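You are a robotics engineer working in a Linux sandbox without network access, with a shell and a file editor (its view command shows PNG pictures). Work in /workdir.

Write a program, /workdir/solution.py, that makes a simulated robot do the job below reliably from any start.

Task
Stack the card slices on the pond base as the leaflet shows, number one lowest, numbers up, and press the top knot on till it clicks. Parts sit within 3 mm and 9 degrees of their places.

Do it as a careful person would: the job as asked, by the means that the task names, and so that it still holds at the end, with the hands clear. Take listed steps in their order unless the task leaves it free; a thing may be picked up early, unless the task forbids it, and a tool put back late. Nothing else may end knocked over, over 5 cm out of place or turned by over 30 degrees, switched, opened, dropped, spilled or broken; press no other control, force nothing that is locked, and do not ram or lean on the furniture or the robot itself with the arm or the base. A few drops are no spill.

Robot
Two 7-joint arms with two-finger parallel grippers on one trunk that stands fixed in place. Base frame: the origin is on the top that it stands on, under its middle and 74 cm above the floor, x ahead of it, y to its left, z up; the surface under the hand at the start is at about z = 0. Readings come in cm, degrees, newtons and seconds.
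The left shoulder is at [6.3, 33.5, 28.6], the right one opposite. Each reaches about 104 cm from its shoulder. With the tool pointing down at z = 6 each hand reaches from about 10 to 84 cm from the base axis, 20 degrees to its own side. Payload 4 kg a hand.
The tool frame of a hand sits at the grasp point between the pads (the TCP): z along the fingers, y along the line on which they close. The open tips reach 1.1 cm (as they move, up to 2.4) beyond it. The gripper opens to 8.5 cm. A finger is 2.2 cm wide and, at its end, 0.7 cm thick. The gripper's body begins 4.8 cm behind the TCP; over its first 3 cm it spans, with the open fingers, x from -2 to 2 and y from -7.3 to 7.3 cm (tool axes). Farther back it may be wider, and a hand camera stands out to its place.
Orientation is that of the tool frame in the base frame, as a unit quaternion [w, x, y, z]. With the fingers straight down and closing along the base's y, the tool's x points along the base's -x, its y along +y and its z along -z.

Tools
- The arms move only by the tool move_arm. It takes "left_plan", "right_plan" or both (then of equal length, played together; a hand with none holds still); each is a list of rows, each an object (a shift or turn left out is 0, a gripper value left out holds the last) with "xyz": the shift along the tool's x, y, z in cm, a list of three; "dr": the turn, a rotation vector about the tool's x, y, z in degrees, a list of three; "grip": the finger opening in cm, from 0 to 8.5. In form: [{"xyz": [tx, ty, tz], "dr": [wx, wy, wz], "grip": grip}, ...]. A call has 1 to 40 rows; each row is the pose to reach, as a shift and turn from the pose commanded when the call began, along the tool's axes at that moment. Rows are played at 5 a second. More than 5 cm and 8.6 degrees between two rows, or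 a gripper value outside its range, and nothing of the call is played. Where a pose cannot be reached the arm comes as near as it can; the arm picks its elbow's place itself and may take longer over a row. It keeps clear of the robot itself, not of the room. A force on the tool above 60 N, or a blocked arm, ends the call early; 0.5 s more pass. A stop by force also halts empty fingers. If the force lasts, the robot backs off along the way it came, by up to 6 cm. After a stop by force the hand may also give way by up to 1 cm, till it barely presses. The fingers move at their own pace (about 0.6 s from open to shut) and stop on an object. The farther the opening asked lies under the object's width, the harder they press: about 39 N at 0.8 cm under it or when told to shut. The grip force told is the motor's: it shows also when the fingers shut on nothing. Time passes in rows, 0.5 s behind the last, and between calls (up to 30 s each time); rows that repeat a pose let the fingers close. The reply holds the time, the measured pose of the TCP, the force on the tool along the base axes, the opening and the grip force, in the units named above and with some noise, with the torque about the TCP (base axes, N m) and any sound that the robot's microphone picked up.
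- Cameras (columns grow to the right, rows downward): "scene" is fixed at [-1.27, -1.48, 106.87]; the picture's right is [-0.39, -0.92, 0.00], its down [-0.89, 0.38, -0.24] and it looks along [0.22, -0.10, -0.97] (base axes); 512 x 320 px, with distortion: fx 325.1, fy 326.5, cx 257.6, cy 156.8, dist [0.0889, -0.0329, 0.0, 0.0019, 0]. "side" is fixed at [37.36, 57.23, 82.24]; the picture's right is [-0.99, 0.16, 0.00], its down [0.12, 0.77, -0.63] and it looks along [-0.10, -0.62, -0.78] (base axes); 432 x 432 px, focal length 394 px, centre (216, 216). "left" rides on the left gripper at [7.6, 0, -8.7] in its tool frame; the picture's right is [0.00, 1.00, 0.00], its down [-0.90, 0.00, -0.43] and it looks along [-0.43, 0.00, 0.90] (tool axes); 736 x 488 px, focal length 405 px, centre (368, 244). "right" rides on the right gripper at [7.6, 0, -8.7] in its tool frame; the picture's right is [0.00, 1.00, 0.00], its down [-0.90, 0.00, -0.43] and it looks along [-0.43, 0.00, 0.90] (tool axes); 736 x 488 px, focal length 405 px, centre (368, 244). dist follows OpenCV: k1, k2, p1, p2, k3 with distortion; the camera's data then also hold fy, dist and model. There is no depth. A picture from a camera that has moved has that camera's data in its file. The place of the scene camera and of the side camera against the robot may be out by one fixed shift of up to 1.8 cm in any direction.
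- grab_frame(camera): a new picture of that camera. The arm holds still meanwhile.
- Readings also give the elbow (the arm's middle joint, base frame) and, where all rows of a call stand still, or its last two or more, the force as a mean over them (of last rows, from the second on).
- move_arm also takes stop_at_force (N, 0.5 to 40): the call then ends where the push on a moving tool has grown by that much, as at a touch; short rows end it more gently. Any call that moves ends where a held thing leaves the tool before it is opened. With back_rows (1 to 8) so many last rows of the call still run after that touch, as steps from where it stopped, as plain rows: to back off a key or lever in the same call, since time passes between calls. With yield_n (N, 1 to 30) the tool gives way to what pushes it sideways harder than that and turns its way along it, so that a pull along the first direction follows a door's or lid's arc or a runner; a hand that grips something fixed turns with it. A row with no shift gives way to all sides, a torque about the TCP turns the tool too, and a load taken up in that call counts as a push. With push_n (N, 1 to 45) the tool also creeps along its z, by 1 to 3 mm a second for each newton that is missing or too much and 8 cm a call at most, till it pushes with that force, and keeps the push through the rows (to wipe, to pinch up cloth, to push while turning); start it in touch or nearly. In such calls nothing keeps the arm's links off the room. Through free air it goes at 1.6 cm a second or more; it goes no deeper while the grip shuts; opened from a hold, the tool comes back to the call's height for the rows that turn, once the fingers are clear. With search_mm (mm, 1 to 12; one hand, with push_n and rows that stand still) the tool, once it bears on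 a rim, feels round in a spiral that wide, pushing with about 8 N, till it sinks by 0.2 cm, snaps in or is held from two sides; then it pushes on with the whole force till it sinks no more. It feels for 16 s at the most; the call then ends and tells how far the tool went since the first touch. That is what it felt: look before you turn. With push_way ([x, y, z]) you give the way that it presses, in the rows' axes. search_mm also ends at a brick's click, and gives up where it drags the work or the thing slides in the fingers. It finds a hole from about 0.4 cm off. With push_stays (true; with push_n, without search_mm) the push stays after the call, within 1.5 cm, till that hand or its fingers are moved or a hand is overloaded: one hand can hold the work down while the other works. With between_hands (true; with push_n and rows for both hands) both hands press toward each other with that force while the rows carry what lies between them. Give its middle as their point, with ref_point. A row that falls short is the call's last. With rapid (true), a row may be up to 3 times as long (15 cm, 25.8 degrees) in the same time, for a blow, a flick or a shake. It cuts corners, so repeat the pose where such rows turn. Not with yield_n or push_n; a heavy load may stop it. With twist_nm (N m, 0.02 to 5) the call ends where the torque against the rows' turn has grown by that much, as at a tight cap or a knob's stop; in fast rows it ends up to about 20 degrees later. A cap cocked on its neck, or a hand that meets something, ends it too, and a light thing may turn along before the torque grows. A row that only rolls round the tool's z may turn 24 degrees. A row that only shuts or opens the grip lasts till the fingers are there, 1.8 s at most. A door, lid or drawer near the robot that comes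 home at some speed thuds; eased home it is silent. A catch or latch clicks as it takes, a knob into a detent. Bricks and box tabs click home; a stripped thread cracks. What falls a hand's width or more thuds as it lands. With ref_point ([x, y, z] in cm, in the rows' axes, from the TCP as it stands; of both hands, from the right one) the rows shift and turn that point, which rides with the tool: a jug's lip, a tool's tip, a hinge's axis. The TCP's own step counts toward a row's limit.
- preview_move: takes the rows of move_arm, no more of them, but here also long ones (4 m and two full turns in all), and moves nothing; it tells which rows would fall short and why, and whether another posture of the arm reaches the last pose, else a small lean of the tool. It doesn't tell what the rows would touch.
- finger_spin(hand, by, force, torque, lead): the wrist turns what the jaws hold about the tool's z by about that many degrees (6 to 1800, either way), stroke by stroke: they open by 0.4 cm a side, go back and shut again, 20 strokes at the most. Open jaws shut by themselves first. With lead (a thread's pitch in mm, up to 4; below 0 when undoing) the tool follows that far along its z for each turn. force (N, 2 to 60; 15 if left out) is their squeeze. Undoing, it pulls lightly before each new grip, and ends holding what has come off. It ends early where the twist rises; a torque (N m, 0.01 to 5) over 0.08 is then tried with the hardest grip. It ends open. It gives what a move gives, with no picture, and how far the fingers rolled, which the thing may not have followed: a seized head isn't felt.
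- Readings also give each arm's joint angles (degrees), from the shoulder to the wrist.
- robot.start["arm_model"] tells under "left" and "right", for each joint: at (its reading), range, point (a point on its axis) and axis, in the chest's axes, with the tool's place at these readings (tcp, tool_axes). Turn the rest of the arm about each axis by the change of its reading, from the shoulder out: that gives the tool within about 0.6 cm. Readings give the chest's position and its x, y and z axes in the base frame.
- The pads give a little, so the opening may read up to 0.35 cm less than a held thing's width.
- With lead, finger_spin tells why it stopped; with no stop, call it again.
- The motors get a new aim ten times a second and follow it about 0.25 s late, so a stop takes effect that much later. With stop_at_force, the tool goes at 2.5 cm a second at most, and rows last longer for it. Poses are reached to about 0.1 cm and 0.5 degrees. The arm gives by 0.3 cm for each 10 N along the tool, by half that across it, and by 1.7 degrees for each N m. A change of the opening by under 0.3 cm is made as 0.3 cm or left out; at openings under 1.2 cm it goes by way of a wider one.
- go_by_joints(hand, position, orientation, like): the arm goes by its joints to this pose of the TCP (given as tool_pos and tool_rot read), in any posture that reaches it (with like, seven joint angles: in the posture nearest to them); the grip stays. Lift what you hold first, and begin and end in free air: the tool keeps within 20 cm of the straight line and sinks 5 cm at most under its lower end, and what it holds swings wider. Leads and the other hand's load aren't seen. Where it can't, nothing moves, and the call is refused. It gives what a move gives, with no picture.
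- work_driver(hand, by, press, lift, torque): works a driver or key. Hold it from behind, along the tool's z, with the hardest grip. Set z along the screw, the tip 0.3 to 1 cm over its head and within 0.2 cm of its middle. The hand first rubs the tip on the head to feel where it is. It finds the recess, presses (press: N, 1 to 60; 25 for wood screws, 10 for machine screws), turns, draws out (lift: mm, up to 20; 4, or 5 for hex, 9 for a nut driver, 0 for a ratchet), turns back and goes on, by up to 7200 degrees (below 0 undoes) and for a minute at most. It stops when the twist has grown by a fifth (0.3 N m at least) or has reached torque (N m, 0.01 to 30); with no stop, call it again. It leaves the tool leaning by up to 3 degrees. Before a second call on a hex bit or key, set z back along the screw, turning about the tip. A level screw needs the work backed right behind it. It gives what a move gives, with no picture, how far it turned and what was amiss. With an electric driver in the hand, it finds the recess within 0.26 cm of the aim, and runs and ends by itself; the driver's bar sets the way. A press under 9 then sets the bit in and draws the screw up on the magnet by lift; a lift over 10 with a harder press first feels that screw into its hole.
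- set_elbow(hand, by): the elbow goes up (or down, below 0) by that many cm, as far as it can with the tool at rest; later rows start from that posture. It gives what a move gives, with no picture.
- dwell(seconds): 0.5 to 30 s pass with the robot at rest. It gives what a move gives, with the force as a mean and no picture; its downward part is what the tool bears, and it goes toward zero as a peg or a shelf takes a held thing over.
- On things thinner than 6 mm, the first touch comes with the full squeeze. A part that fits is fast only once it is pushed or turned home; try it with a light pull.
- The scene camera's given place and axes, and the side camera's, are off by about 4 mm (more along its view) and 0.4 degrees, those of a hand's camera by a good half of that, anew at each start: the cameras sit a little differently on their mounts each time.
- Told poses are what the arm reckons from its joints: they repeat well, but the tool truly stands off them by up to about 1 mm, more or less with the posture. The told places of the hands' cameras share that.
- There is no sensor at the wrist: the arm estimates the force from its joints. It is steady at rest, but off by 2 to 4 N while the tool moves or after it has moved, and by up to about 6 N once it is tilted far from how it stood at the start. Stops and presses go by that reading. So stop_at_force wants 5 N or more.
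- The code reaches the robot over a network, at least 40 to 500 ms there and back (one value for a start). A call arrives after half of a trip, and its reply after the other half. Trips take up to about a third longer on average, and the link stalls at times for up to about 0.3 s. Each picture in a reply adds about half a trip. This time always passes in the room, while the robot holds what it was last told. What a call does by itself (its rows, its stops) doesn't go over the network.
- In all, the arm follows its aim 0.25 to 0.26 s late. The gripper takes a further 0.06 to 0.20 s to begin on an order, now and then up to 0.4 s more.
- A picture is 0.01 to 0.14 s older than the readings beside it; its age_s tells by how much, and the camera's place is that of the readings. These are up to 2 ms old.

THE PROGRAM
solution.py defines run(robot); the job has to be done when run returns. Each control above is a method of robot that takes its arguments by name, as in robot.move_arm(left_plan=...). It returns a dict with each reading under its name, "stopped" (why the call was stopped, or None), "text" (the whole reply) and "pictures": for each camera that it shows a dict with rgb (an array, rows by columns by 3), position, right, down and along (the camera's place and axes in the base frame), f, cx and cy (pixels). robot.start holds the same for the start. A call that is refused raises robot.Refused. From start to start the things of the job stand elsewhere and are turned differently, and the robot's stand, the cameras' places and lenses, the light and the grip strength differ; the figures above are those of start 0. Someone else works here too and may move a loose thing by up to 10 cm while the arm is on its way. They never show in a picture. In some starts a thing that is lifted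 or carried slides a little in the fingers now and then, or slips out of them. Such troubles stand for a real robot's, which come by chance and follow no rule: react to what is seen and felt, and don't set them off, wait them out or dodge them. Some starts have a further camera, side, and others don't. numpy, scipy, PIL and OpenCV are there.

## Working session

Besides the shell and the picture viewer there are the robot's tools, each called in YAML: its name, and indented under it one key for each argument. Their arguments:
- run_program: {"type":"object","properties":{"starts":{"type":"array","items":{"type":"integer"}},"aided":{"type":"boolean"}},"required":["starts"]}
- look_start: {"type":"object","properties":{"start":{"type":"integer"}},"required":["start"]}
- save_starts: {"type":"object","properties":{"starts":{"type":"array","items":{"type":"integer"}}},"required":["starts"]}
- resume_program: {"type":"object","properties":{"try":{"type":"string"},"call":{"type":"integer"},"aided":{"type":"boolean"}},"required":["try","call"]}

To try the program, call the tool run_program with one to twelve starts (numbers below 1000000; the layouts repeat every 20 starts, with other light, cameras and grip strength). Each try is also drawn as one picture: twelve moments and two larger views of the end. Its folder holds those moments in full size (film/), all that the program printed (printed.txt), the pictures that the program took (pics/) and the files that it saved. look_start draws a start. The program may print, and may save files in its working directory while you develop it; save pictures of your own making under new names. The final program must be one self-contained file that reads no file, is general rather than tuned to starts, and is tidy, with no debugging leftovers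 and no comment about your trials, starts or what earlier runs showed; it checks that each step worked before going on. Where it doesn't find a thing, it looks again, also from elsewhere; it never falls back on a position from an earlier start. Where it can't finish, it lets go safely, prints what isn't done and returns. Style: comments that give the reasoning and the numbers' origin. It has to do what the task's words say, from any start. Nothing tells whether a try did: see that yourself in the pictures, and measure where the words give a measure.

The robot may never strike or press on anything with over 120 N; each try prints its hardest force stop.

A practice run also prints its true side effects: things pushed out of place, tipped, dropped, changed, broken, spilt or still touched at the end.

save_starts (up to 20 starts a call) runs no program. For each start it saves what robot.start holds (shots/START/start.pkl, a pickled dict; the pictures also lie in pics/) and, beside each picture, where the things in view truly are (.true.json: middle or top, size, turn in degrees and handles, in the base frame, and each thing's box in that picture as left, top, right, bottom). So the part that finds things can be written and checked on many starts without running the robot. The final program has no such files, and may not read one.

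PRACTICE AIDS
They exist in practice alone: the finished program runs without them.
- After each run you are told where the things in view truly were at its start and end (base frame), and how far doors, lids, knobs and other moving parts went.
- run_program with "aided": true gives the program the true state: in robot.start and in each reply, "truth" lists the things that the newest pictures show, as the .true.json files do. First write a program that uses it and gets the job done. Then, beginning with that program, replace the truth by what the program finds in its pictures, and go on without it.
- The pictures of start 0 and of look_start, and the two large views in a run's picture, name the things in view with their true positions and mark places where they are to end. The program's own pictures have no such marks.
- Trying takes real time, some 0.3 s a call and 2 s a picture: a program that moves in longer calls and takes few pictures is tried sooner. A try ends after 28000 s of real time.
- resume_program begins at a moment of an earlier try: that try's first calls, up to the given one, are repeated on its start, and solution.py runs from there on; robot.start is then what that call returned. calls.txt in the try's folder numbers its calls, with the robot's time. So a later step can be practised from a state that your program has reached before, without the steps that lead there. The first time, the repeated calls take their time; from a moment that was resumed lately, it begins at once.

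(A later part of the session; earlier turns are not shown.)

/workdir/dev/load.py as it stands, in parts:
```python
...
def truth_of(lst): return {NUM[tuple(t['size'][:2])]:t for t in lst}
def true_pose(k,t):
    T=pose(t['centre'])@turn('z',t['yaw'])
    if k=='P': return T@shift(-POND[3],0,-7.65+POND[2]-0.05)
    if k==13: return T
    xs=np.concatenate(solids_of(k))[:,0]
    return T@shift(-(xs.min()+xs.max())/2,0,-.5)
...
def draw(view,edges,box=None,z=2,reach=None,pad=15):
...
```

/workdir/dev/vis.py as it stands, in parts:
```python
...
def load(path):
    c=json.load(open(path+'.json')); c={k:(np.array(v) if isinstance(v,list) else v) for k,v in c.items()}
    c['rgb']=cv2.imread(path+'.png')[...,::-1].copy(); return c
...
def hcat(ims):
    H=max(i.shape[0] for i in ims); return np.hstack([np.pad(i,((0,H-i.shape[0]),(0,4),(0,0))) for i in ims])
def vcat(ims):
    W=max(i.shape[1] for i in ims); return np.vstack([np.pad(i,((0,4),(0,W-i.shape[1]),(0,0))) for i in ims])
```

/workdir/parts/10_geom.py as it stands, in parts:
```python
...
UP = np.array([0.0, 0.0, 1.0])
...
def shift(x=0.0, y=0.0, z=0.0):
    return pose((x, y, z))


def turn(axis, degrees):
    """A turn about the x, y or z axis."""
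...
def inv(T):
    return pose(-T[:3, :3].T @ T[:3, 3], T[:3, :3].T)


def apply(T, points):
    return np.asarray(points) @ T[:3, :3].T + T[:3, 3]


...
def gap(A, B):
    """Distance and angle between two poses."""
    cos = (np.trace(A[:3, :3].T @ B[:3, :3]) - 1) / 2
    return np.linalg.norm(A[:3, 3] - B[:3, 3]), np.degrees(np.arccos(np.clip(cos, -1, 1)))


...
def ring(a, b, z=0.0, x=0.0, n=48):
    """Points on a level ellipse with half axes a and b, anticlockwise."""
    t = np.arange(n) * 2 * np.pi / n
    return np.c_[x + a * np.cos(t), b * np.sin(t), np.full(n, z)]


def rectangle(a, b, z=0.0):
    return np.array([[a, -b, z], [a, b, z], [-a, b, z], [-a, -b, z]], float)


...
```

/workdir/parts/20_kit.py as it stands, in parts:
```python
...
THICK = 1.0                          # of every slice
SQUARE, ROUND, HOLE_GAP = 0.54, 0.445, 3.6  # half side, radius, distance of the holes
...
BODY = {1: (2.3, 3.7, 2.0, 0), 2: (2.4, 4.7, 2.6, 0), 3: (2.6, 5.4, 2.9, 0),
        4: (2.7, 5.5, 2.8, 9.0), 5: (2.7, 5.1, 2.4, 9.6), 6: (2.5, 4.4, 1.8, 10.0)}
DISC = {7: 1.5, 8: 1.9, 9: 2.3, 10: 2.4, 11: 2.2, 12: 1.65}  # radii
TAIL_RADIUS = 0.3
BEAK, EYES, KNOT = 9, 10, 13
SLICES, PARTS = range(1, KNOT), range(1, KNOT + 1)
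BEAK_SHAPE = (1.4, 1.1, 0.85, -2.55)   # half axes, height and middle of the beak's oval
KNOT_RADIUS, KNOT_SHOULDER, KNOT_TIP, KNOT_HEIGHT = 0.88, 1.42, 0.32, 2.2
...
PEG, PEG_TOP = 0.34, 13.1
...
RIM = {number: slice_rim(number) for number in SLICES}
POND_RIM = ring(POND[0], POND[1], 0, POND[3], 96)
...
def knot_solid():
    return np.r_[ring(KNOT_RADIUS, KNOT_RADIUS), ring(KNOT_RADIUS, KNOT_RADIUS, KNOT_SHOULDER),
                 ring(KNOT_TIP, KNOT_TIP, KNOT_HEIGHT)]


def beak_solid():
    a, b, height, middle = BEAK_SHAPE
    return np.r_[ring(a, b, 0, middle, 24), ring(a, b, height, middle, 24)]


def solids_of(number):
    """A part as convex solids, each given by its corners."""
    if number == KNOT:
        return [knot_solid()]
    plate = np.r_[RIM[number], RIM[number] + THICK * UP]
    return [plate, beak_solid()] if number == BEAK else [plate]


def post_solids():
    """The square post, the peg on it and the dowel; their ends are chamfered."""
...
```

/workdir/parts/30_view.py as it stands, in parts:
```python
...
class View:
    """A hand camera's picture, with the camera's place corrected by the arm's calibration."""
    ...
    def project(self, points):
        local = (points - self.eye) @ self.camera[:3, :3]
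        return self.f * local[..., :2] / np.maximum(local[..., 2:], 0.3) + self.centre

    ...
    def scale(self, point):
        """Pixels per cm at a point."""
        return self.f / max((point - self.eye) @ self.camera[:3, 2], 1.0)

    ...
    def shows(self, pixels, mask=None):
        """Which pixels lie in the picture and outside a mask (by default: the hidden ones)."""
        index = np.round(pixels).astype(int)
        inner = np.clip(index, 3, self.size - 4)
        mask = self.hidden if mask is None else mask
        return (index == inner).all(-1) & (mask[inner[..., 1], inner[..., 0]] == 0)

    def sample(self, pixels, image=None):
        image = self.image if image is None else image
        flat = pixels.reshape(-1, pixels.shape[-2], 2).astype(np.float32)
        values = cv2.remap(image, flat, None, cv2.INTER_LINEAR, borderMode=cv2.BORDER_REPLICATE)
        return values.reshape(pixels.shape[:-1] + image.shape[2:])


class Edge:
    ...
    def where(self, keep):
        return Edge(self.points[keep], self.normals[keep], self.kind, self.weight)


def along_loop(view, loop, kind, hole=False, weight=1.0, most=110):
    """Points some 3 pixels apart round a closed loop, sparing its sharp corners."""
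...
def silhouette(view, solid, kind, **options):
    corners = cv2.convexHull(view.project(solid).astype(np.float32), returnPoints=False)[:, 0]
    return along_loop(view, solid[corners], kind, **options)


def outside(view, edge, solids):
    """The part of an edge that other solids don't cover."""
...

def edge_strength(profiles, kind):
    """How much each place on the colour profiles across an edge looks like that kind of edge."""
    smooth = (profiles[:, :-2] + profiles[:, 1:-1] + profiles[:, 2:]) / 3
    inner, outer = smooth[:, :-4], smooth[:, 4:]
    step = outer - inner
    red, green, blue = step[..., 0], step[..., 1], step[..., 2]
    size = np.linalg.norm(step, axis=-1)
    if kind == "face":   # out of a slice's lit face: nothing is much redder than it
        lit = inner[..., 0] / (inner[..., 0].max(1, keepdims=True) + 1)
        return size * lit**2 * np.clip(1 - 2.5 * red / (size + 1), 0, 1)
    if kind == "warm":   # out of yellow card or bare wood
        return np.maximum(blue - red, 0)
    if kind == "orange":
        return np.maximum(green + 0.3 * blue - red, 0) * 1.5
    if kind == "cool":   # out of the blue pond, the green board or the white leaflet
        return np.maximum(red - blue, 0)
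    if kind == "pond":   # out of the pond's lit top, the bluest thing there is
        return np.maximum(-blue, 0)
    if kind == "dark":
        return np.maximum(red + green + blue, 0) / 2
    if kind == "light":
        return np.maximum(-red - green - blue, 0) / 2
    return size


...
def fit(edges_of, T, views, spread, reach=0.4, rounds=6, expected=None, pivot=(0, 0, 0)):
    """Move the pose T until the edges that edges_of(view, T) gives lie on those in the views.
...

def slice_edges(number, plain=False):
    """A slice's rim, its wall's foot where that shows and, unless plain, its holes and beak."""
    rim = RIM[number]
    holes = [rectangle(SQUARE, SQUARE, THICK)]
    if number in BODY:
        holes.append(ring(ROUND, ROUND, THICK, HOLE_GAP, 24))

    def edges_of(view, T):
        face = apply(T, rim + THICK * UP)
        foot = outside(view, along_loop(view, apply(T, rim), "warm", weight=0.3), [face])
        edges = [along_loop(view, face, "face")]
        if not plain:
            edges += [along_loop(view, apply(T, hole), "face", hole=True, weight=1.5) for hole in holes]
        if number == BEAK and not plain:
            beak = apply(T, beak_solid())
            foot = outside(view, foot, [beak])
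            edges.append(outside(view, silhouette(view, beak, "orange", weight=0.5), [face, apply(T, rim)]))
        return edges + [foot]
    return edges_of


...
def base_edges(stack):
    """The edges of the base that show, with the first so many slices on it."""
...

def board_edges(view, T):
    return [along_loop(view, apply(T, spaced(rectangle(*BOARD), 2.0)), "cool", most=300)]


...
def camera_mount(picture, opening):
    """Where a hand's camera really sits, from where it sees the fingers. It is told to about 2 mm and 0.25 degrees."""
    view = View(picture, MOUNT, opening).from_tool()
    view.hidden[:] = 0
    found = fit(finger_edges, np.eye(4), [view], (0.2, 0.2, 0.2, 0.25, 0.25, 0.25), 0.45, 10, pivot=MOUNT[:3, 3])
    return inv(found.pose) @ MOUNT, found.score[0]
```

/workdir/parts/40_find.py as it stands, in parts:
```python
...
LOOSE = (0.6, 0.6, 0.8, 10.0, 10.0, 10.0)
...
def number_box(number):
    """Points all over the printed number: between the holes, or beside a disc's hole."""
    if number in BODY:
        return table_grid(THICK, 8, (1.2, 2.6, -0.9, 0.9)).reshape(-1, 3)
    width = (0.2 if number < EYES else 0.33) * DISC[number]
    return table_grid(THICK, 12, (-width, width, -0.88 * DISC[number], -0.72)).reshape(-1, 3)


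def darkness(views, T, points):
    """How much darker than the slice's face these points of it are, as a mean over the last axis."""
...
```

```bash
cd /workdir; for s in 2 11 1; do echo == $s; cut -c1-300 runs/007_start$s/printed.txt | tail -8; done; tail -5 runs/007_start2/calls.txt | cut -c1-200; sed -n 130,200p runs/007_start2/log.txt | grep -v "^  part" | cut -c1-180 | tail -52
```

```text
== 2
== 11
== 1
644 1048.1 s move_arm
645 1049.7 s move_arm
646 1049.8 s grab_frame
647 1052.5 s move_arm
648 1052.6 s grab_frame
  [273] refit merit 0.94 [41.54 38.34  0.66] tilt 15.7 err [ 0.03 -0.02  0.14] yaw 0.6 tilt 15.7/14.0
  [275] refit merit 0.99 [41.46 38.39  0.6 ] tilt 15.2 err [-0.04  0.02  0.08] yaw 0.8 tilt 15.2/14.0
  grip 11 width 4.40 opening 4.40 26.0 [ 0.7  1.3 -0.3]
  [278] held q 0.80 seen [0.86] shift [-0.02 -0.13 -0.03] turn [2.27 1.58 0.27] open 4.40 err [-0.04  0.02 -0.03] yaw 1.2 tilt 16.4/16.0
  [282] base q 0.94 [0.98 0.98] moved [ 0.14 -0.   -0.21] yaw -89.5 err [-0.07 -0.04 -0.05]
  [284] held q 0.94 seen [0.86] shift [ 0.02 -0.01 -0.01] turn [0.5  0.2  0.37] open 4.40 err [ 0.01  0.11 -0.04] yaw 0.9 tilt 0.6/1.0
  [285] above off [ 0.09 -0.02  0.03] 0.17 force [1.  1.6 0.5] q [ 51.  15.  -0. 112.   1.  56.  82.]
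  thread left 0.07 [2.5 4.  2. ] off [ 0.03  0.06 -0.  ]
  seated [-0.  0. -0.] 1.0 [0.91] [0.65]
[291 t=406] PLAN 12 right  at [ 42.32 -24.51   1.05] cost 0.0 lean 1/0
  [293] refit merit 0.98 [ 42.23 -24.51   1.  ] tilt 1.7 err [-0.16  0.    0.1 ] yaw -0.1 tilt 1.7/0.0
  [295] refit merit 0.98 [ 42.26 -24.45   1.13] tilt 0.4 err [-0.14  0.05  0.23] yaw -0.1 tilt 0.4/0.0
  [297] refit merit 0.99 [ 42.26 -24.47   1.08] tilt 0.4 err [-0.14  0.03  0.18] yaw -0.2 tilt 0.4/0.0
  grip 12 width 3.30 opening 3.28 25.7 [1.  0.5 0.6]
  [300] held q 0.82 seen [0.84] shift [-0.02  0.    0.08] turn [ 0.79 -0.26 -0.16] open 3.28 err [-0.21 -0.02  0.11] yaw 0.1 tilt 0.5/0.0
  [304] base q 0.91 [0.93 0.98] moved [-0.12 -0.04  0.19] yaw -89.5 err [-0.19 -0.08  0.14]
  [306] held q 0.83 seen [0.83] shift [ 0.02  0.01 -0.04] turn [-0.6   0.02  0.31] open 3.28 err [-0.19 -0.03  0.15] yaw 0.4 tilt 0.8/1.0
  [307] above off [-0.02 -0.02 -0.1 ] 0.30 force [ 2.5 -1.2  0.3] q [ 37.  30. -36.  94.  20.  62.  -4.]
  thread left 0.07 [ 1.  -1.8  1. ] off [-0.06 -0.02 -0.03]
  seated [-0.   -0.01  0.02] 0.7 [0.61] [0.57]
[312 t=428] PLAN 13 right  at [45.88  5.11  1.8 ] cost 2.1 lean 1/90
  [314] refit merit 0.98 [45.82  5.08  1.77] tilt 88.0 err [-0.08  0.04  0.  ] yaw 89.1 tilt 88.0/88.0
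  [316] refit merit 0.96 [45.8   5.1   1.82] tilt 87.5 err [-0.1   0.06  0.06] yaw 95.6 tilt 87.5/88.0
  [318] refit merit 0.84 [45.82  5.08  1.85] tilt 88.4 err [-0.09  0.04  0.08] yaw 91.3 tilt 88.4/88.0
  grip 13 width 1.76 opening 1.76 25.4 [ 1.7 -0.7  0.6]
  [321] held q 0.94 seen [0.47] shift [ 0.01  0.03 -0.08] turn [-0.04  0.89 -0.38] open 1.76 err [-0.06  0.01  0.03] yaw 84.0 tilt 89.2/89.0
  [325] base q 0.80 [0.32 1.  ] moved [ 0.01  0.08 -0.06] yaw -89.7 err [-0.18 -0.    0.08]
  [327] held q 1.00 seen [0.49] shift [-0.   -0.   -0.13] turn [-0.05 -2.05  0.45] open 1.76 err [-0.1   0.07  0.22] yaw 156.5 tilt 2.1/3.0
  [328] above off [-0.    0.01 -0.03] 0.31 force [ 3.7 -1.5  1.8] q [100.  63.  -2.  96.  67. 100.  19.]
  knot left 0.27 [ 0.05 -0.    0.27] [ 3.1 -2.7  7.7]
    [330 move_arm] heard: snap
  push 12 [0.13 0.02 0.14] [ 4.  -3.6 11.8] 
heard: snap ['right_finger_force', 'right_joint angles', 'right_elbow', "right joints allow a turn about the tool's z of", 'chest position', 'chest axes', 'heard', 'truth', 'pictur
  push 22 [ 0.09 -0.   -0.28] [ 3.5 -3.1 21.2]  ['right_finger_force', 'right_joint angles', 'right_elbow', "right joints allow a turn about the tool's z of", 'chest position', 'ch
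  push 32 [ 0.11  0.02 -0.31] [ 1.9 -3.9 31.6]  ['right_finger_force', 'right_joint angles', 'right_elbow', "right joints allow a turn about the tool's z of", 'chest position', 'ch
the top knot: the right hand did not arrive (it fell short); trying again
the top knot: it was not found; trying again
the top knot: it was not found; trying again
the top knot: it was not found; trying again
the top knot: it was not found; trying again
the top knot: it was not found; trying again
the top knot: it was not found; trying again
the top knot: it was not found; trying again
the top knot: it was not found; trying again
the top knot: it was not found; trying again
Traceback (most recent call last):
  File "solution.py", line 1689, in run
    try: _run(REC)
         ~~~~^^^^^
  File "solution.py", line 1641, in run
    job.add(number)
    ~~~~~~~^^^^^^^^
```

View /workdir/runs/007_start2/film.png

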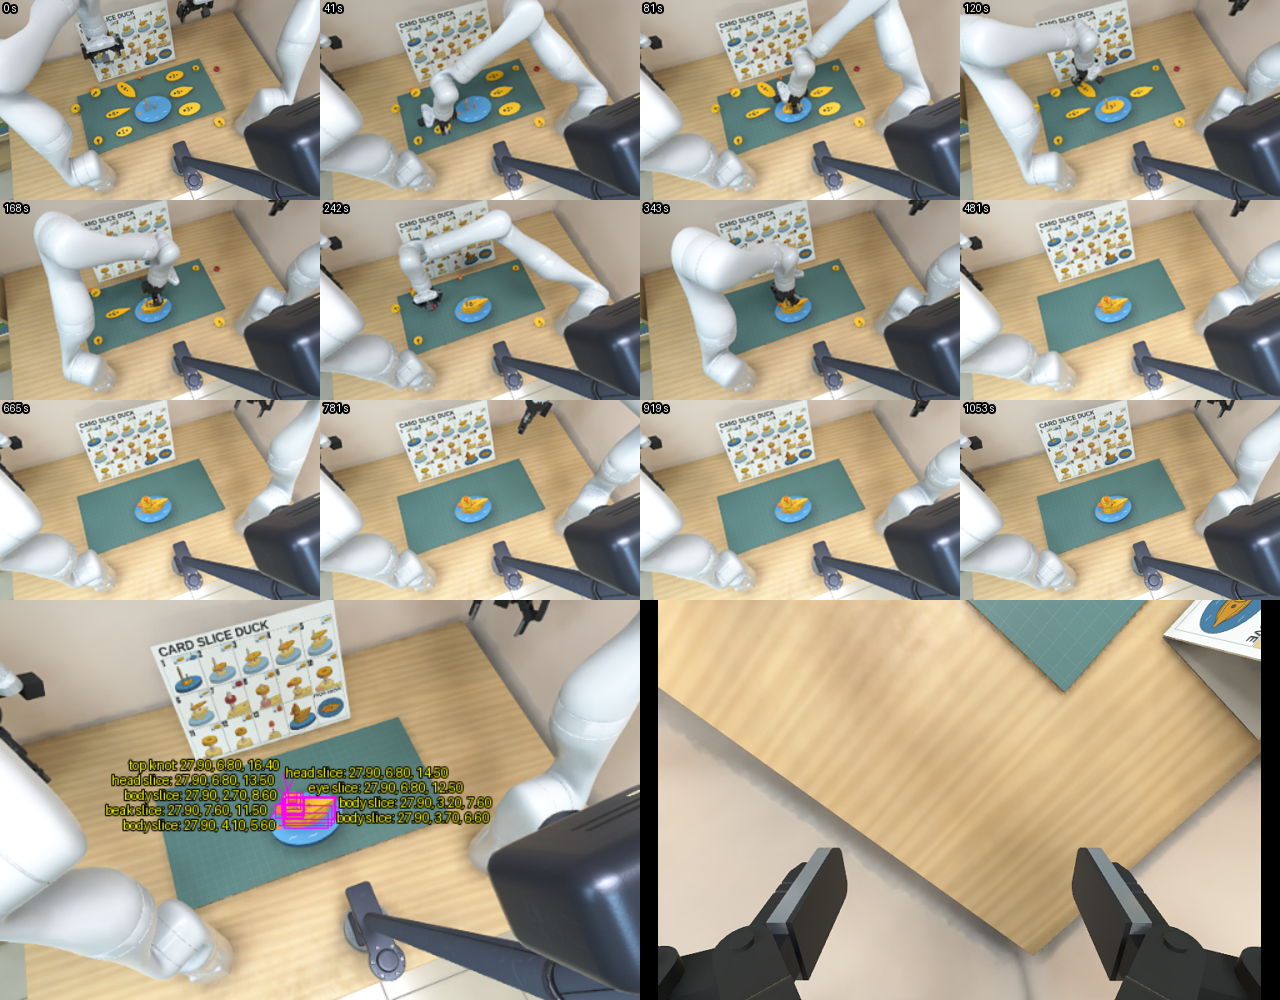

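```bash
cd /workdir; cat >> dev/load.py <<'E'
def shots_of(run):
    "call -> (side, View with calibrated mount, truth)"
    st,log=pickle.load(open('/workdir/runs/'+run+'/log.pkl','rb')); op={s:st[s+'_opening'] for s in('left','right')}; out={}; mounts={}; tr={}
    for n,name,kw,rep in log:
        if 'left_opening' in rep: op={s:rep[s+'_opening'] for s in op}
        tr={**tr,**truth_of(rep.get('truth',[]))}
        if name=='grab_frame' and kw['camera'] in op:
            s=kw['camera']; p=rep['pictures'][s]
            if s not in mounts: mounts[s]=camera_mount(p,op[s])[0]
            out[n]=(s,p,mounts[s],op[s],tr)
    return out
def view_of(e): return View(e[1],e[2],e[3])
E
cat > tmp/a.py <<'E'
exec(open('/workdir/dev/load.py').read())
S=shots_of('007_start11'); ims=[]
for n in (344,346):
    v=view_of(S[n]); T=true_pose('P',S[n][4]['P']); f=fit(base_edges(12),T,[v],(.3,.3,.1,.1,.1,1.),.4,8,pivot=PEG_TOP*UP); print(f.score,f.seen)
    ims.append(draw(v,base_edges(12)(v,f.pose),box=(0,0,736,488),z=.8))
S=shots_of('007_start2'); r=[]
for n in (151,171,196):
    v=view_of(S[n]); T=true_pose(7,S[n][4][7]); f=fit(slice_edges(7),T,[v],(.3,.3,.3,3,3,3.),.4,8); print(f.score,f.seen)
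    r.append(draw(v,slice_edges(7)(v,f.pose),z=None))
S=shots_of('007_start1')
for n in sorted(S):
    if n>157:
        v=view_of(S[n]); t=S[n][4][5]; T=true_pose(5,t); px=v.project(np.array([t['centre']]))
        if v.shows(px)[0] and len(r)<5: r.append(draw(v,slice_edges(5)(v,T),z=None)); print(n)
cv2.imwrite('tmp/m.png',vcat([hcat(ims),hcat(r)]))
E
python3 tmp/a.py
```

```text
[0.474] [0.323]
[0.493] [0.32]
[0.546] [0.842]
[0.565] [0.854]
[0.68] [0.847]
160
```

View /workdir/tmp/m.png

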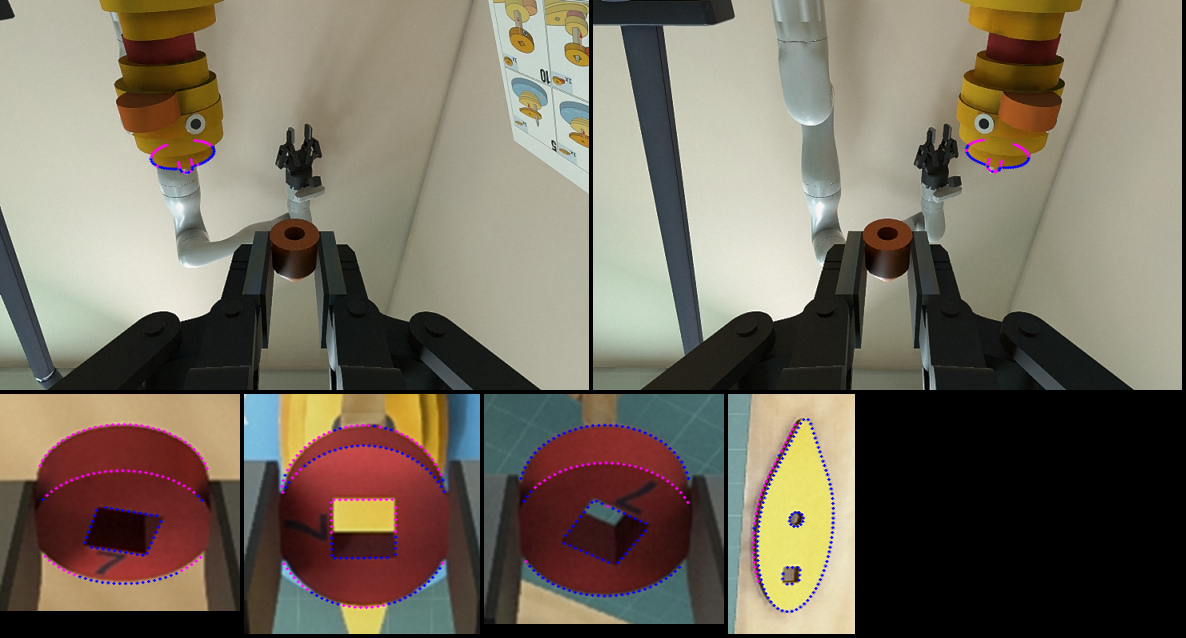

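```bash
cd /workdir; python3 - <<'E'
import re
p='parts/30_view.py'; s=open(p).read()
old=s[s.index('    red, green, blue = step[..., 0]'):s.index('    if kind == "warm":')]
new='''    red, green, blue = step[..., 0], step[..., 1], step[..., 2]
    size = np.linalg.norm(step, axis=-1)
    if kind in FACE_COLOURS:   # out of a slice's lit face: nothing near has much more of its colour
        lit = np.maximum(inner @ FACE_COLOURS[kind], 0)
        lit = lit / (lit.max(1, keepdims=True) + 1)
        return size * lit**2 * np.clip(1 - 2.5 * (step @ FACE_COLOURS[kind]) / (size + 1), 0, 1)
'''
s=s.replace(old,new)
s=s.replace('''def edge_strength(profiles, kind):''','''FACE_COLOURS = {"yellow face": np.float32([1, 0, 0]), "red face": np.float32([1, -1, 0])}


def edge_strength(profiles, kind):''')
old=s[s.index('def slice_edges('):s.index('def board_edges(')]
new='''def facing(T, eye):
    """A slice's pose, turned over if the eye sees its underside. But for the number, both sides look alike."""
    return T if apply(inv(T), eye)[2] > THICK / 2 else T @ TURN_OVER


def slice_edges(number, plain=False, shaded=False):
    """A slice's rim, its wall's foot where that shows and, unless plain, its holes and beak.

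    Shaded by the hand, the face may be darker than the wall, so any edge will do there.
    """
    rim = RIM[number]
    holes = [rectangle(SQUARE, SQUARE, THICK)]
    if number in BODY:
        holes.append(ring(ROUND, ROUND, THICK, HOLE_GAP, 24))
    top, wall = ("any", "any") if shaded else ("red face", "orange") if number == NECK else ("yellow face", "warm")

    def edges_of(view, T):
        seen = facing(T, view.eye)
        face, under = apply(seen, rim + THICK * UP), apply(seen, rim)
        foot = outside(view, along_loop(view, under, wall, weight=0.3), [face])
        edges = [along_loop(view, face, top)]
        if not plain:
            edges += [along_loop(view, apply(seen, hole), top, hole=True, weight=1.5) for hole in holes]
        if number == BEAK and not plain:
            beak = apply(T, beak_solid())
            foot = outside(view, foot, [beak])
            edges.append(outside(view, silhouette(view, beak, "orange", weight=0.5), [face, under]))
        return edges + [foot]
    return edges_of


def knot_edges(view, T):
    return [silhouette(view, apply(T, knot_solid()), "orange")]


def edges_in_hand(number):
    return knot_edges if number == KNOT else slice_edges(number, shaded=True)


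def base_edges(stack):
    """The edges of the base that show, with the first so many slices on it."""
    def edges_of(view, T):
        post, peg, dowel = (apply(T, s) for s in post_solids())
        pile = [apply(T @ shift(z=(n - 1) * THICK), s) for n in SLICES[:stack] for s in solids_of(n)]
        level = apply(T, UP * stack * THICK)[2]
        from_above = view.eye[2] > level + 3
        pond = along_loop(view, apply(T, POND_RIM), "pond", most=160)
        edges = [outside(view, pond, [post, peg, dowel] + pile)]
        tip = silhouette(view, peg, "any", weight=1.5)
        edges.append(outside(view, tip, [post] if from_above else [post] + pile))
        for solid, others in ((post, [peg]), (dowel, [post, peg])):
            edge = outside(view, silhouette(view, solid, "any", most=160), others)
            edges.append(edge.where(edge.points[:, 2] > level + 0.5))
        if not from_above:
            for solid in pile[-3:]:
                edges.append(outside(view, silhouette(view, solid, "any"), [s for s in pile if s is not solid] + [peg]))
        elif stack:
            top = T @ shift(z=(stack - 1) * THICK)
            edges.append(outside(view, slice_edges(stack, shaded=True)(view, top)[0], [post, peg]))
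        return edges
    return edges_of


'''
s=s.replace(old,new); open(p,'w').write(s)
p='parts/20_kit.py'; s=open(p).read()
s=s.replace("BEAK, EYES, KNOT = 9, 10, 13","NECK, BEAK, EYES, KNOT = 7, 9, 10, 13  # the neck is red, the other slices are yellow")
s=s.replace("SLICES, PARTS = range(1, KNOT), range(1, KNOT + 1)","SLICES, PARTS = range(1, KNOT), range(1, KNOT + 1)\nTURN_OVER = shift(z=THICK) @ turn(\"x\", 180)")
open(p,'w').write(s)
E
cat > tmp/a.py <<'E'
exec(open('/workdir/dev/load.py').read())
S=shots_of('007_start11'); ims=[]
vs=[view_of(S[n]) for n in (344,346)]; T=true_pose('P',S[344][4]['P']); f=fit(base_edges(12),T,vs,(.3,.3,.1,.1,.1,1.),.4,8,pivot=PEG_TOP*UP); print(f.score,f.seen,(f.pose-T)[:3,3])
import collections
D=collections.defaultdict(list); H=collections.defaultdict(list)
for run in sys.argv[1:]:
    S=shots_of(run)
    for n in sorted(S):
        v=view_of(S[n])
        for k,t in S[n][4].items():
            if k in SLICES and t.get('tilt',0)<3:
                T=true_pose(k,t); c=np.array(t['centre'])
                if np.linalg.norm(c[:2]-true_pose('P',S[n][4]['P'])[:2,3])<5 and c[2]<16: continue
                if not v.shows(v.project(apply(T,RIM[k]))).mean()>.7: continue
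                loc=apply(inv(v.tool),c)
                if np.linalg.norm(loc)<4.5 and c[2]>4:
                    a=fit(slice_edges(k),T,[v],(.3,.3,.3,3,3,3.),.4,8); b=fit(slice_edges(k,shaded=True),T,[v],(.3,.3,.3,3,3,3.),.4,8)
                    H[k].append((a.score[0],b.score[0],gap(a.pose,b.pose)[0]))
                elif n<15 or np.linalg.norm(loc)<17:
                    a=fit(slice_edges(k),T,[v],LOOSE,.4)
                    if a.score[0]>.7:
                        B=number_box(k); px=v.sample(v.project(apply(a.pose,B)))[:,0]
                        ctl=darkness([v],a.pose,B*[1,-1,1]) if k in DISC else darkness([v],a.pose,B*[.4,1,1]+[4.2,0,0])
                        D[k,n<15].append((darkness([v],a.pose,B),ctl))
for k in sorted(H): a=np.array(H[k]); print('held',k,len(a),'min',a.min(0),'mean',a.mean(0))
for k in sorted(D): a=np.array(D[k]); print('dark',k,len(a),'digit min/mean %.3f %.3f'%(a[:,0].min(),a[:,0].mean()),'blank max/mean %.3f %.3f'%(a[:,1].max(),a[:,1].mean()))
E
python3 tmp/a.py 007_start2 007_start11 007_start12 006_start1 006_start14 005_start30
```

```text
[0.764 0.761] [0.343 0.346] [ 0.039  0.103 -0.005]Traceback (most recent call last):
  File "/workdir/tmp/a.py", line 7, in <module>
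    S=shots_of(run)
  File "<string>", line 48, in shots_of
ValueError: not enough values to unpack (expected 4, got 3)
```

```bash
cd /workdir; sed -i 's/    for n,name,kw,rep in log:\n        if .left_opening/X/' dev/load.py; python3 - <<'E'
p='/workdir/dev/load.py'; s=open(p).read()
s=s.replace("out={}; mounts={}; tr={}\n","out={}; mounts={}; tr={}\n    if len(log[0])==3: log=[(i+1,*e) for i,e in enumerate(log)]\n"); open(p,'w').write(s)
E
python3 tmp/a.py 007_start2 007_start11 007_start12 006_start1 006_start14 005_start30
```

```text
[0.764 0.761] [0.343 0.346] [ 0.039  0.103 -0.005]
held 1 15 min [0.848 0.948 0.006] mean [0.906 0.97  0.019]
held 2 16 min [0.839 0.556 0.003] mean [0.904 0.933 0.018]
held 3 12 min [0.871 0.915 0.005] mean [0.921 0.949 0.01 ]
held 4 12 min [0.932 0.949 0.005] mean [0.951 0.966 0.011]
held 5 12 min [0.906 0.798 0.007] mean [0.953 0.922 0.027]
held 6 12 min [0.836 0.825 0.032] mean [0.918 0.887 0.067]
held 7 17 min [0.602 0.861 0.011] mean [0.859 0.941 0.04 ]
held 8 12 min [0.659 0.806 0.005] mean [0.838 0.938 0.024]
held 9 10 min [0.706 0.853 0.004] mean [0.847 0.899 0.012]
held 10 12 min [0.392 0.433 0.002] mean [0.767 0.891 0.043]
held 11 11 min [0.761 0.901 0.017] mean [0.868 0.953 0.026]
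held 12 11 min [0.592 0.502 0.019] mean [0.774 0.865 0.089]
dark (1, False) 14 digit min/mean 0.177 0.257 blank max/mean 0.197 0.025
dark (1, True) 8 digit min/mean 0.137 0.211 blank max/mean 0.010 0.007
dark (2, False) 12 digit min/mean 0.278 0.324 blank max/mean 0.187 0.053
dark (2, True) 3 digit min/mean 0.283 0.305 blank max/mean 0.030 0.015
dark (3, False) 10 digit min/mean 0.145 0.270 blank max/mean 0.192 0.062
dark (3, True) 4 digit min/mean 0.127 0.192 blank max/mean 0.011 0.008
dark (4, False) 11 digit min/mean -0.385 0.293 blank max/mean 0.067 -0.084
dark (4, True) 7 digit min/mean 0.226 0.286 blank max/mean 0.021 0.009
dark (5, False) 25 digit min/mean 0.245 0.318 blank max/mean 0.209 0.048
dark (5, True) 6 digit min/mean 0.157 0.258 blank max/mean 0.009 0.007
dark (6, False) 27 digit min/mean 0.242 0.367 blank max/mean 0.150 0.035
dark (6, True) 8 digit min/mean 0.205 0.302 blank max/mean 0.013 0.007
dark (7, False) 18 digit min/mean 0.125 0.172 blank max/mean 0.293 0.064
dark (7, True) 7 digit min/mean 0.065 0.115 blank max/mean 0.038 0.019
dark (8, False) 11 digit min/mean 0.249 0.327 blank max/mean 0.310 0.046
dark (8, True) 12 digit min/mean 0.087 0.246 blank max/mean 0.010 0.007
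dark (9, False) 14 digit min/mean 0.000 0.334 blank max/mean 0.216 0.053
dark (9, True) 8 digit min/mean 0.292 0.333 blank max/mean 0.014 0.008
dark (10, False) 12 digit min/mean 0.116 0.175 blank max/mean 0.009 0.006
dark (10, True) 5 digit min/mean 0.058 0.121 blank max/mean 0.009 0.007
dark (11, False) 8 digit min/mean 0.152 0.246 blank max/mean 0.028 0.004
dark (11, True) 9 digit min/mean 0.061 0.181 blank max/mean 0.007 0.005
dark (12, False) 11 digit min/mean 0.216 0.297 blank max/mean 0.182 0.032
dark (12, True) 7 digit min/mean 0.104 0.191 blank max/mean 0.012 0.008
```

```bash
cd /workdir; cat > tmp/a.py <<'E'
exec(open('/workdir/dev/load.py').read())
import collections
D=[]; bad=[]
def con(v,T,B):
    px=v.project(apply(T,B)); ok=v.shows(px)
    if ok.mean()<.8: return np.nan
    lo,hi=np.percentile(v.sample(px)[ok,0],(8,90)); return 1-lo/hi
for run in sys.argv[1:]:
    S=shots_of(run)
    for n in sorted(S):
        v=view_of(S[n])
        for k,t in S[n][4].items():
            if k in SLICES and t.get('tilt',0)<3:
                T=true_pose(k,t); c=np.array(t['centre'])
                if np.linalg.norm(c[:2]-true_pose('P',S[n][4]['P'])[:2,3])<5 and c[2]<16: continue
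                if not v.shows(v.project(apply(T,RIM[k]))).mean()>.7: continue
                loc=apply(inv(v.tool),c)
                if np.linalg.norm(loc)<4.5 and c[2]>4:
                    b=fit(slice_edges(k,shaded=True),T,[v],(.3,.3,.3,3,3,3.),.4,8)
                    if b.score[0]<.7: bad.append(draw(v,slice_edges(k,shaded=True)(v,b.pose),z=None)); print(run,n,k,b.score)
                elif n<15 or np.linalg.norm(loc)<17:
                    a=fit(slice_edges(k),T,[v],LOOSE,.4)
                    if a.score[0]>.7:
                        B=number_box(k)
                        D.append((k,v.scale(c),con(v,a.pose,B),con(v,a.pose,B*[1,-1,1] if k in DISC else B*[.4,1,1]+[4.2,0,0])))
D=np.array(D)
for lo,hi in((0,9),(9,13),(13,20),(20,28),(28,50)):
  for red in (0,1):
    m=(D[:,1]>lo)&(D[:,1]<=hi)&((D[:,0]==7)==red)
    if m.any(): print(lo,hi,red,m.sum(),'digit',np.sort(D[m,2])[:5],'blank',np.sort(np.nan_to_num(D[m,3]))[-5:])
cv2.imwrite('tmp/m.png',hcat(bad[:5]))
E
python3 tmp/a.py 007_start2 007_start11 007_start12 006_start1 006_start14 005_start30 005_start25 005_start26 005_start27 005_start33 005_start35
```

```text
007_start11 62 2 [0.556]
007_start11 288 12 [0.504]
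007_start11 290 12 [0.502]
007_start12 218 10 [0.433]
0 9 0 61 digit [0.191 0.227 0.233 0.243 0.267] blank [0.017 0.02  0.021 0.021 0.022]
0 9 1 6 digit [0.096 0.179 0.189 0.245 0.28 ] blank [0.025 0.028 0.035 0.051 0.053]
9 13 0 89 digit [0.182 0.202 0.206 0.256 0.298] blank [0.019 0.02  0.022 0.022 0.023]
9 13 1 8 digit [0.158 0.216 0.231 0.255 0.281] blank [0.021 0.022 0.027 0.028 0.037]
13 20 0 57 digit [0.403 0.429 0.474 0.476 0.483] blank [0.028 0.029 0.031 0.037 0.07 ]
13 20 1 9 digit [0.289 0.323 0.344 0.365 0.38 ] blank [0.012 0.012 0.016 0.017 0.022]
20 28 0 136 digit [0.356 0.412 0.505 0.507 0.512] blank [0.061 0.063 0.066 0.071 0.142]
20 28 1 13 digit [0.338 0.38  0.428 0.43  0.465] blank [0.026 0.028 0.034 0.061 0.067]
28 50 0 35 digit [0.537 0.551 0.579 0.635 0.644] blank [0.143 0.147 0.165 0.179 0.242]
28 50 1 5 digit [0.426 0.436 0.52  0.588 0.613] blank [0.053 0.054 0.06  0.093 0.099]
```

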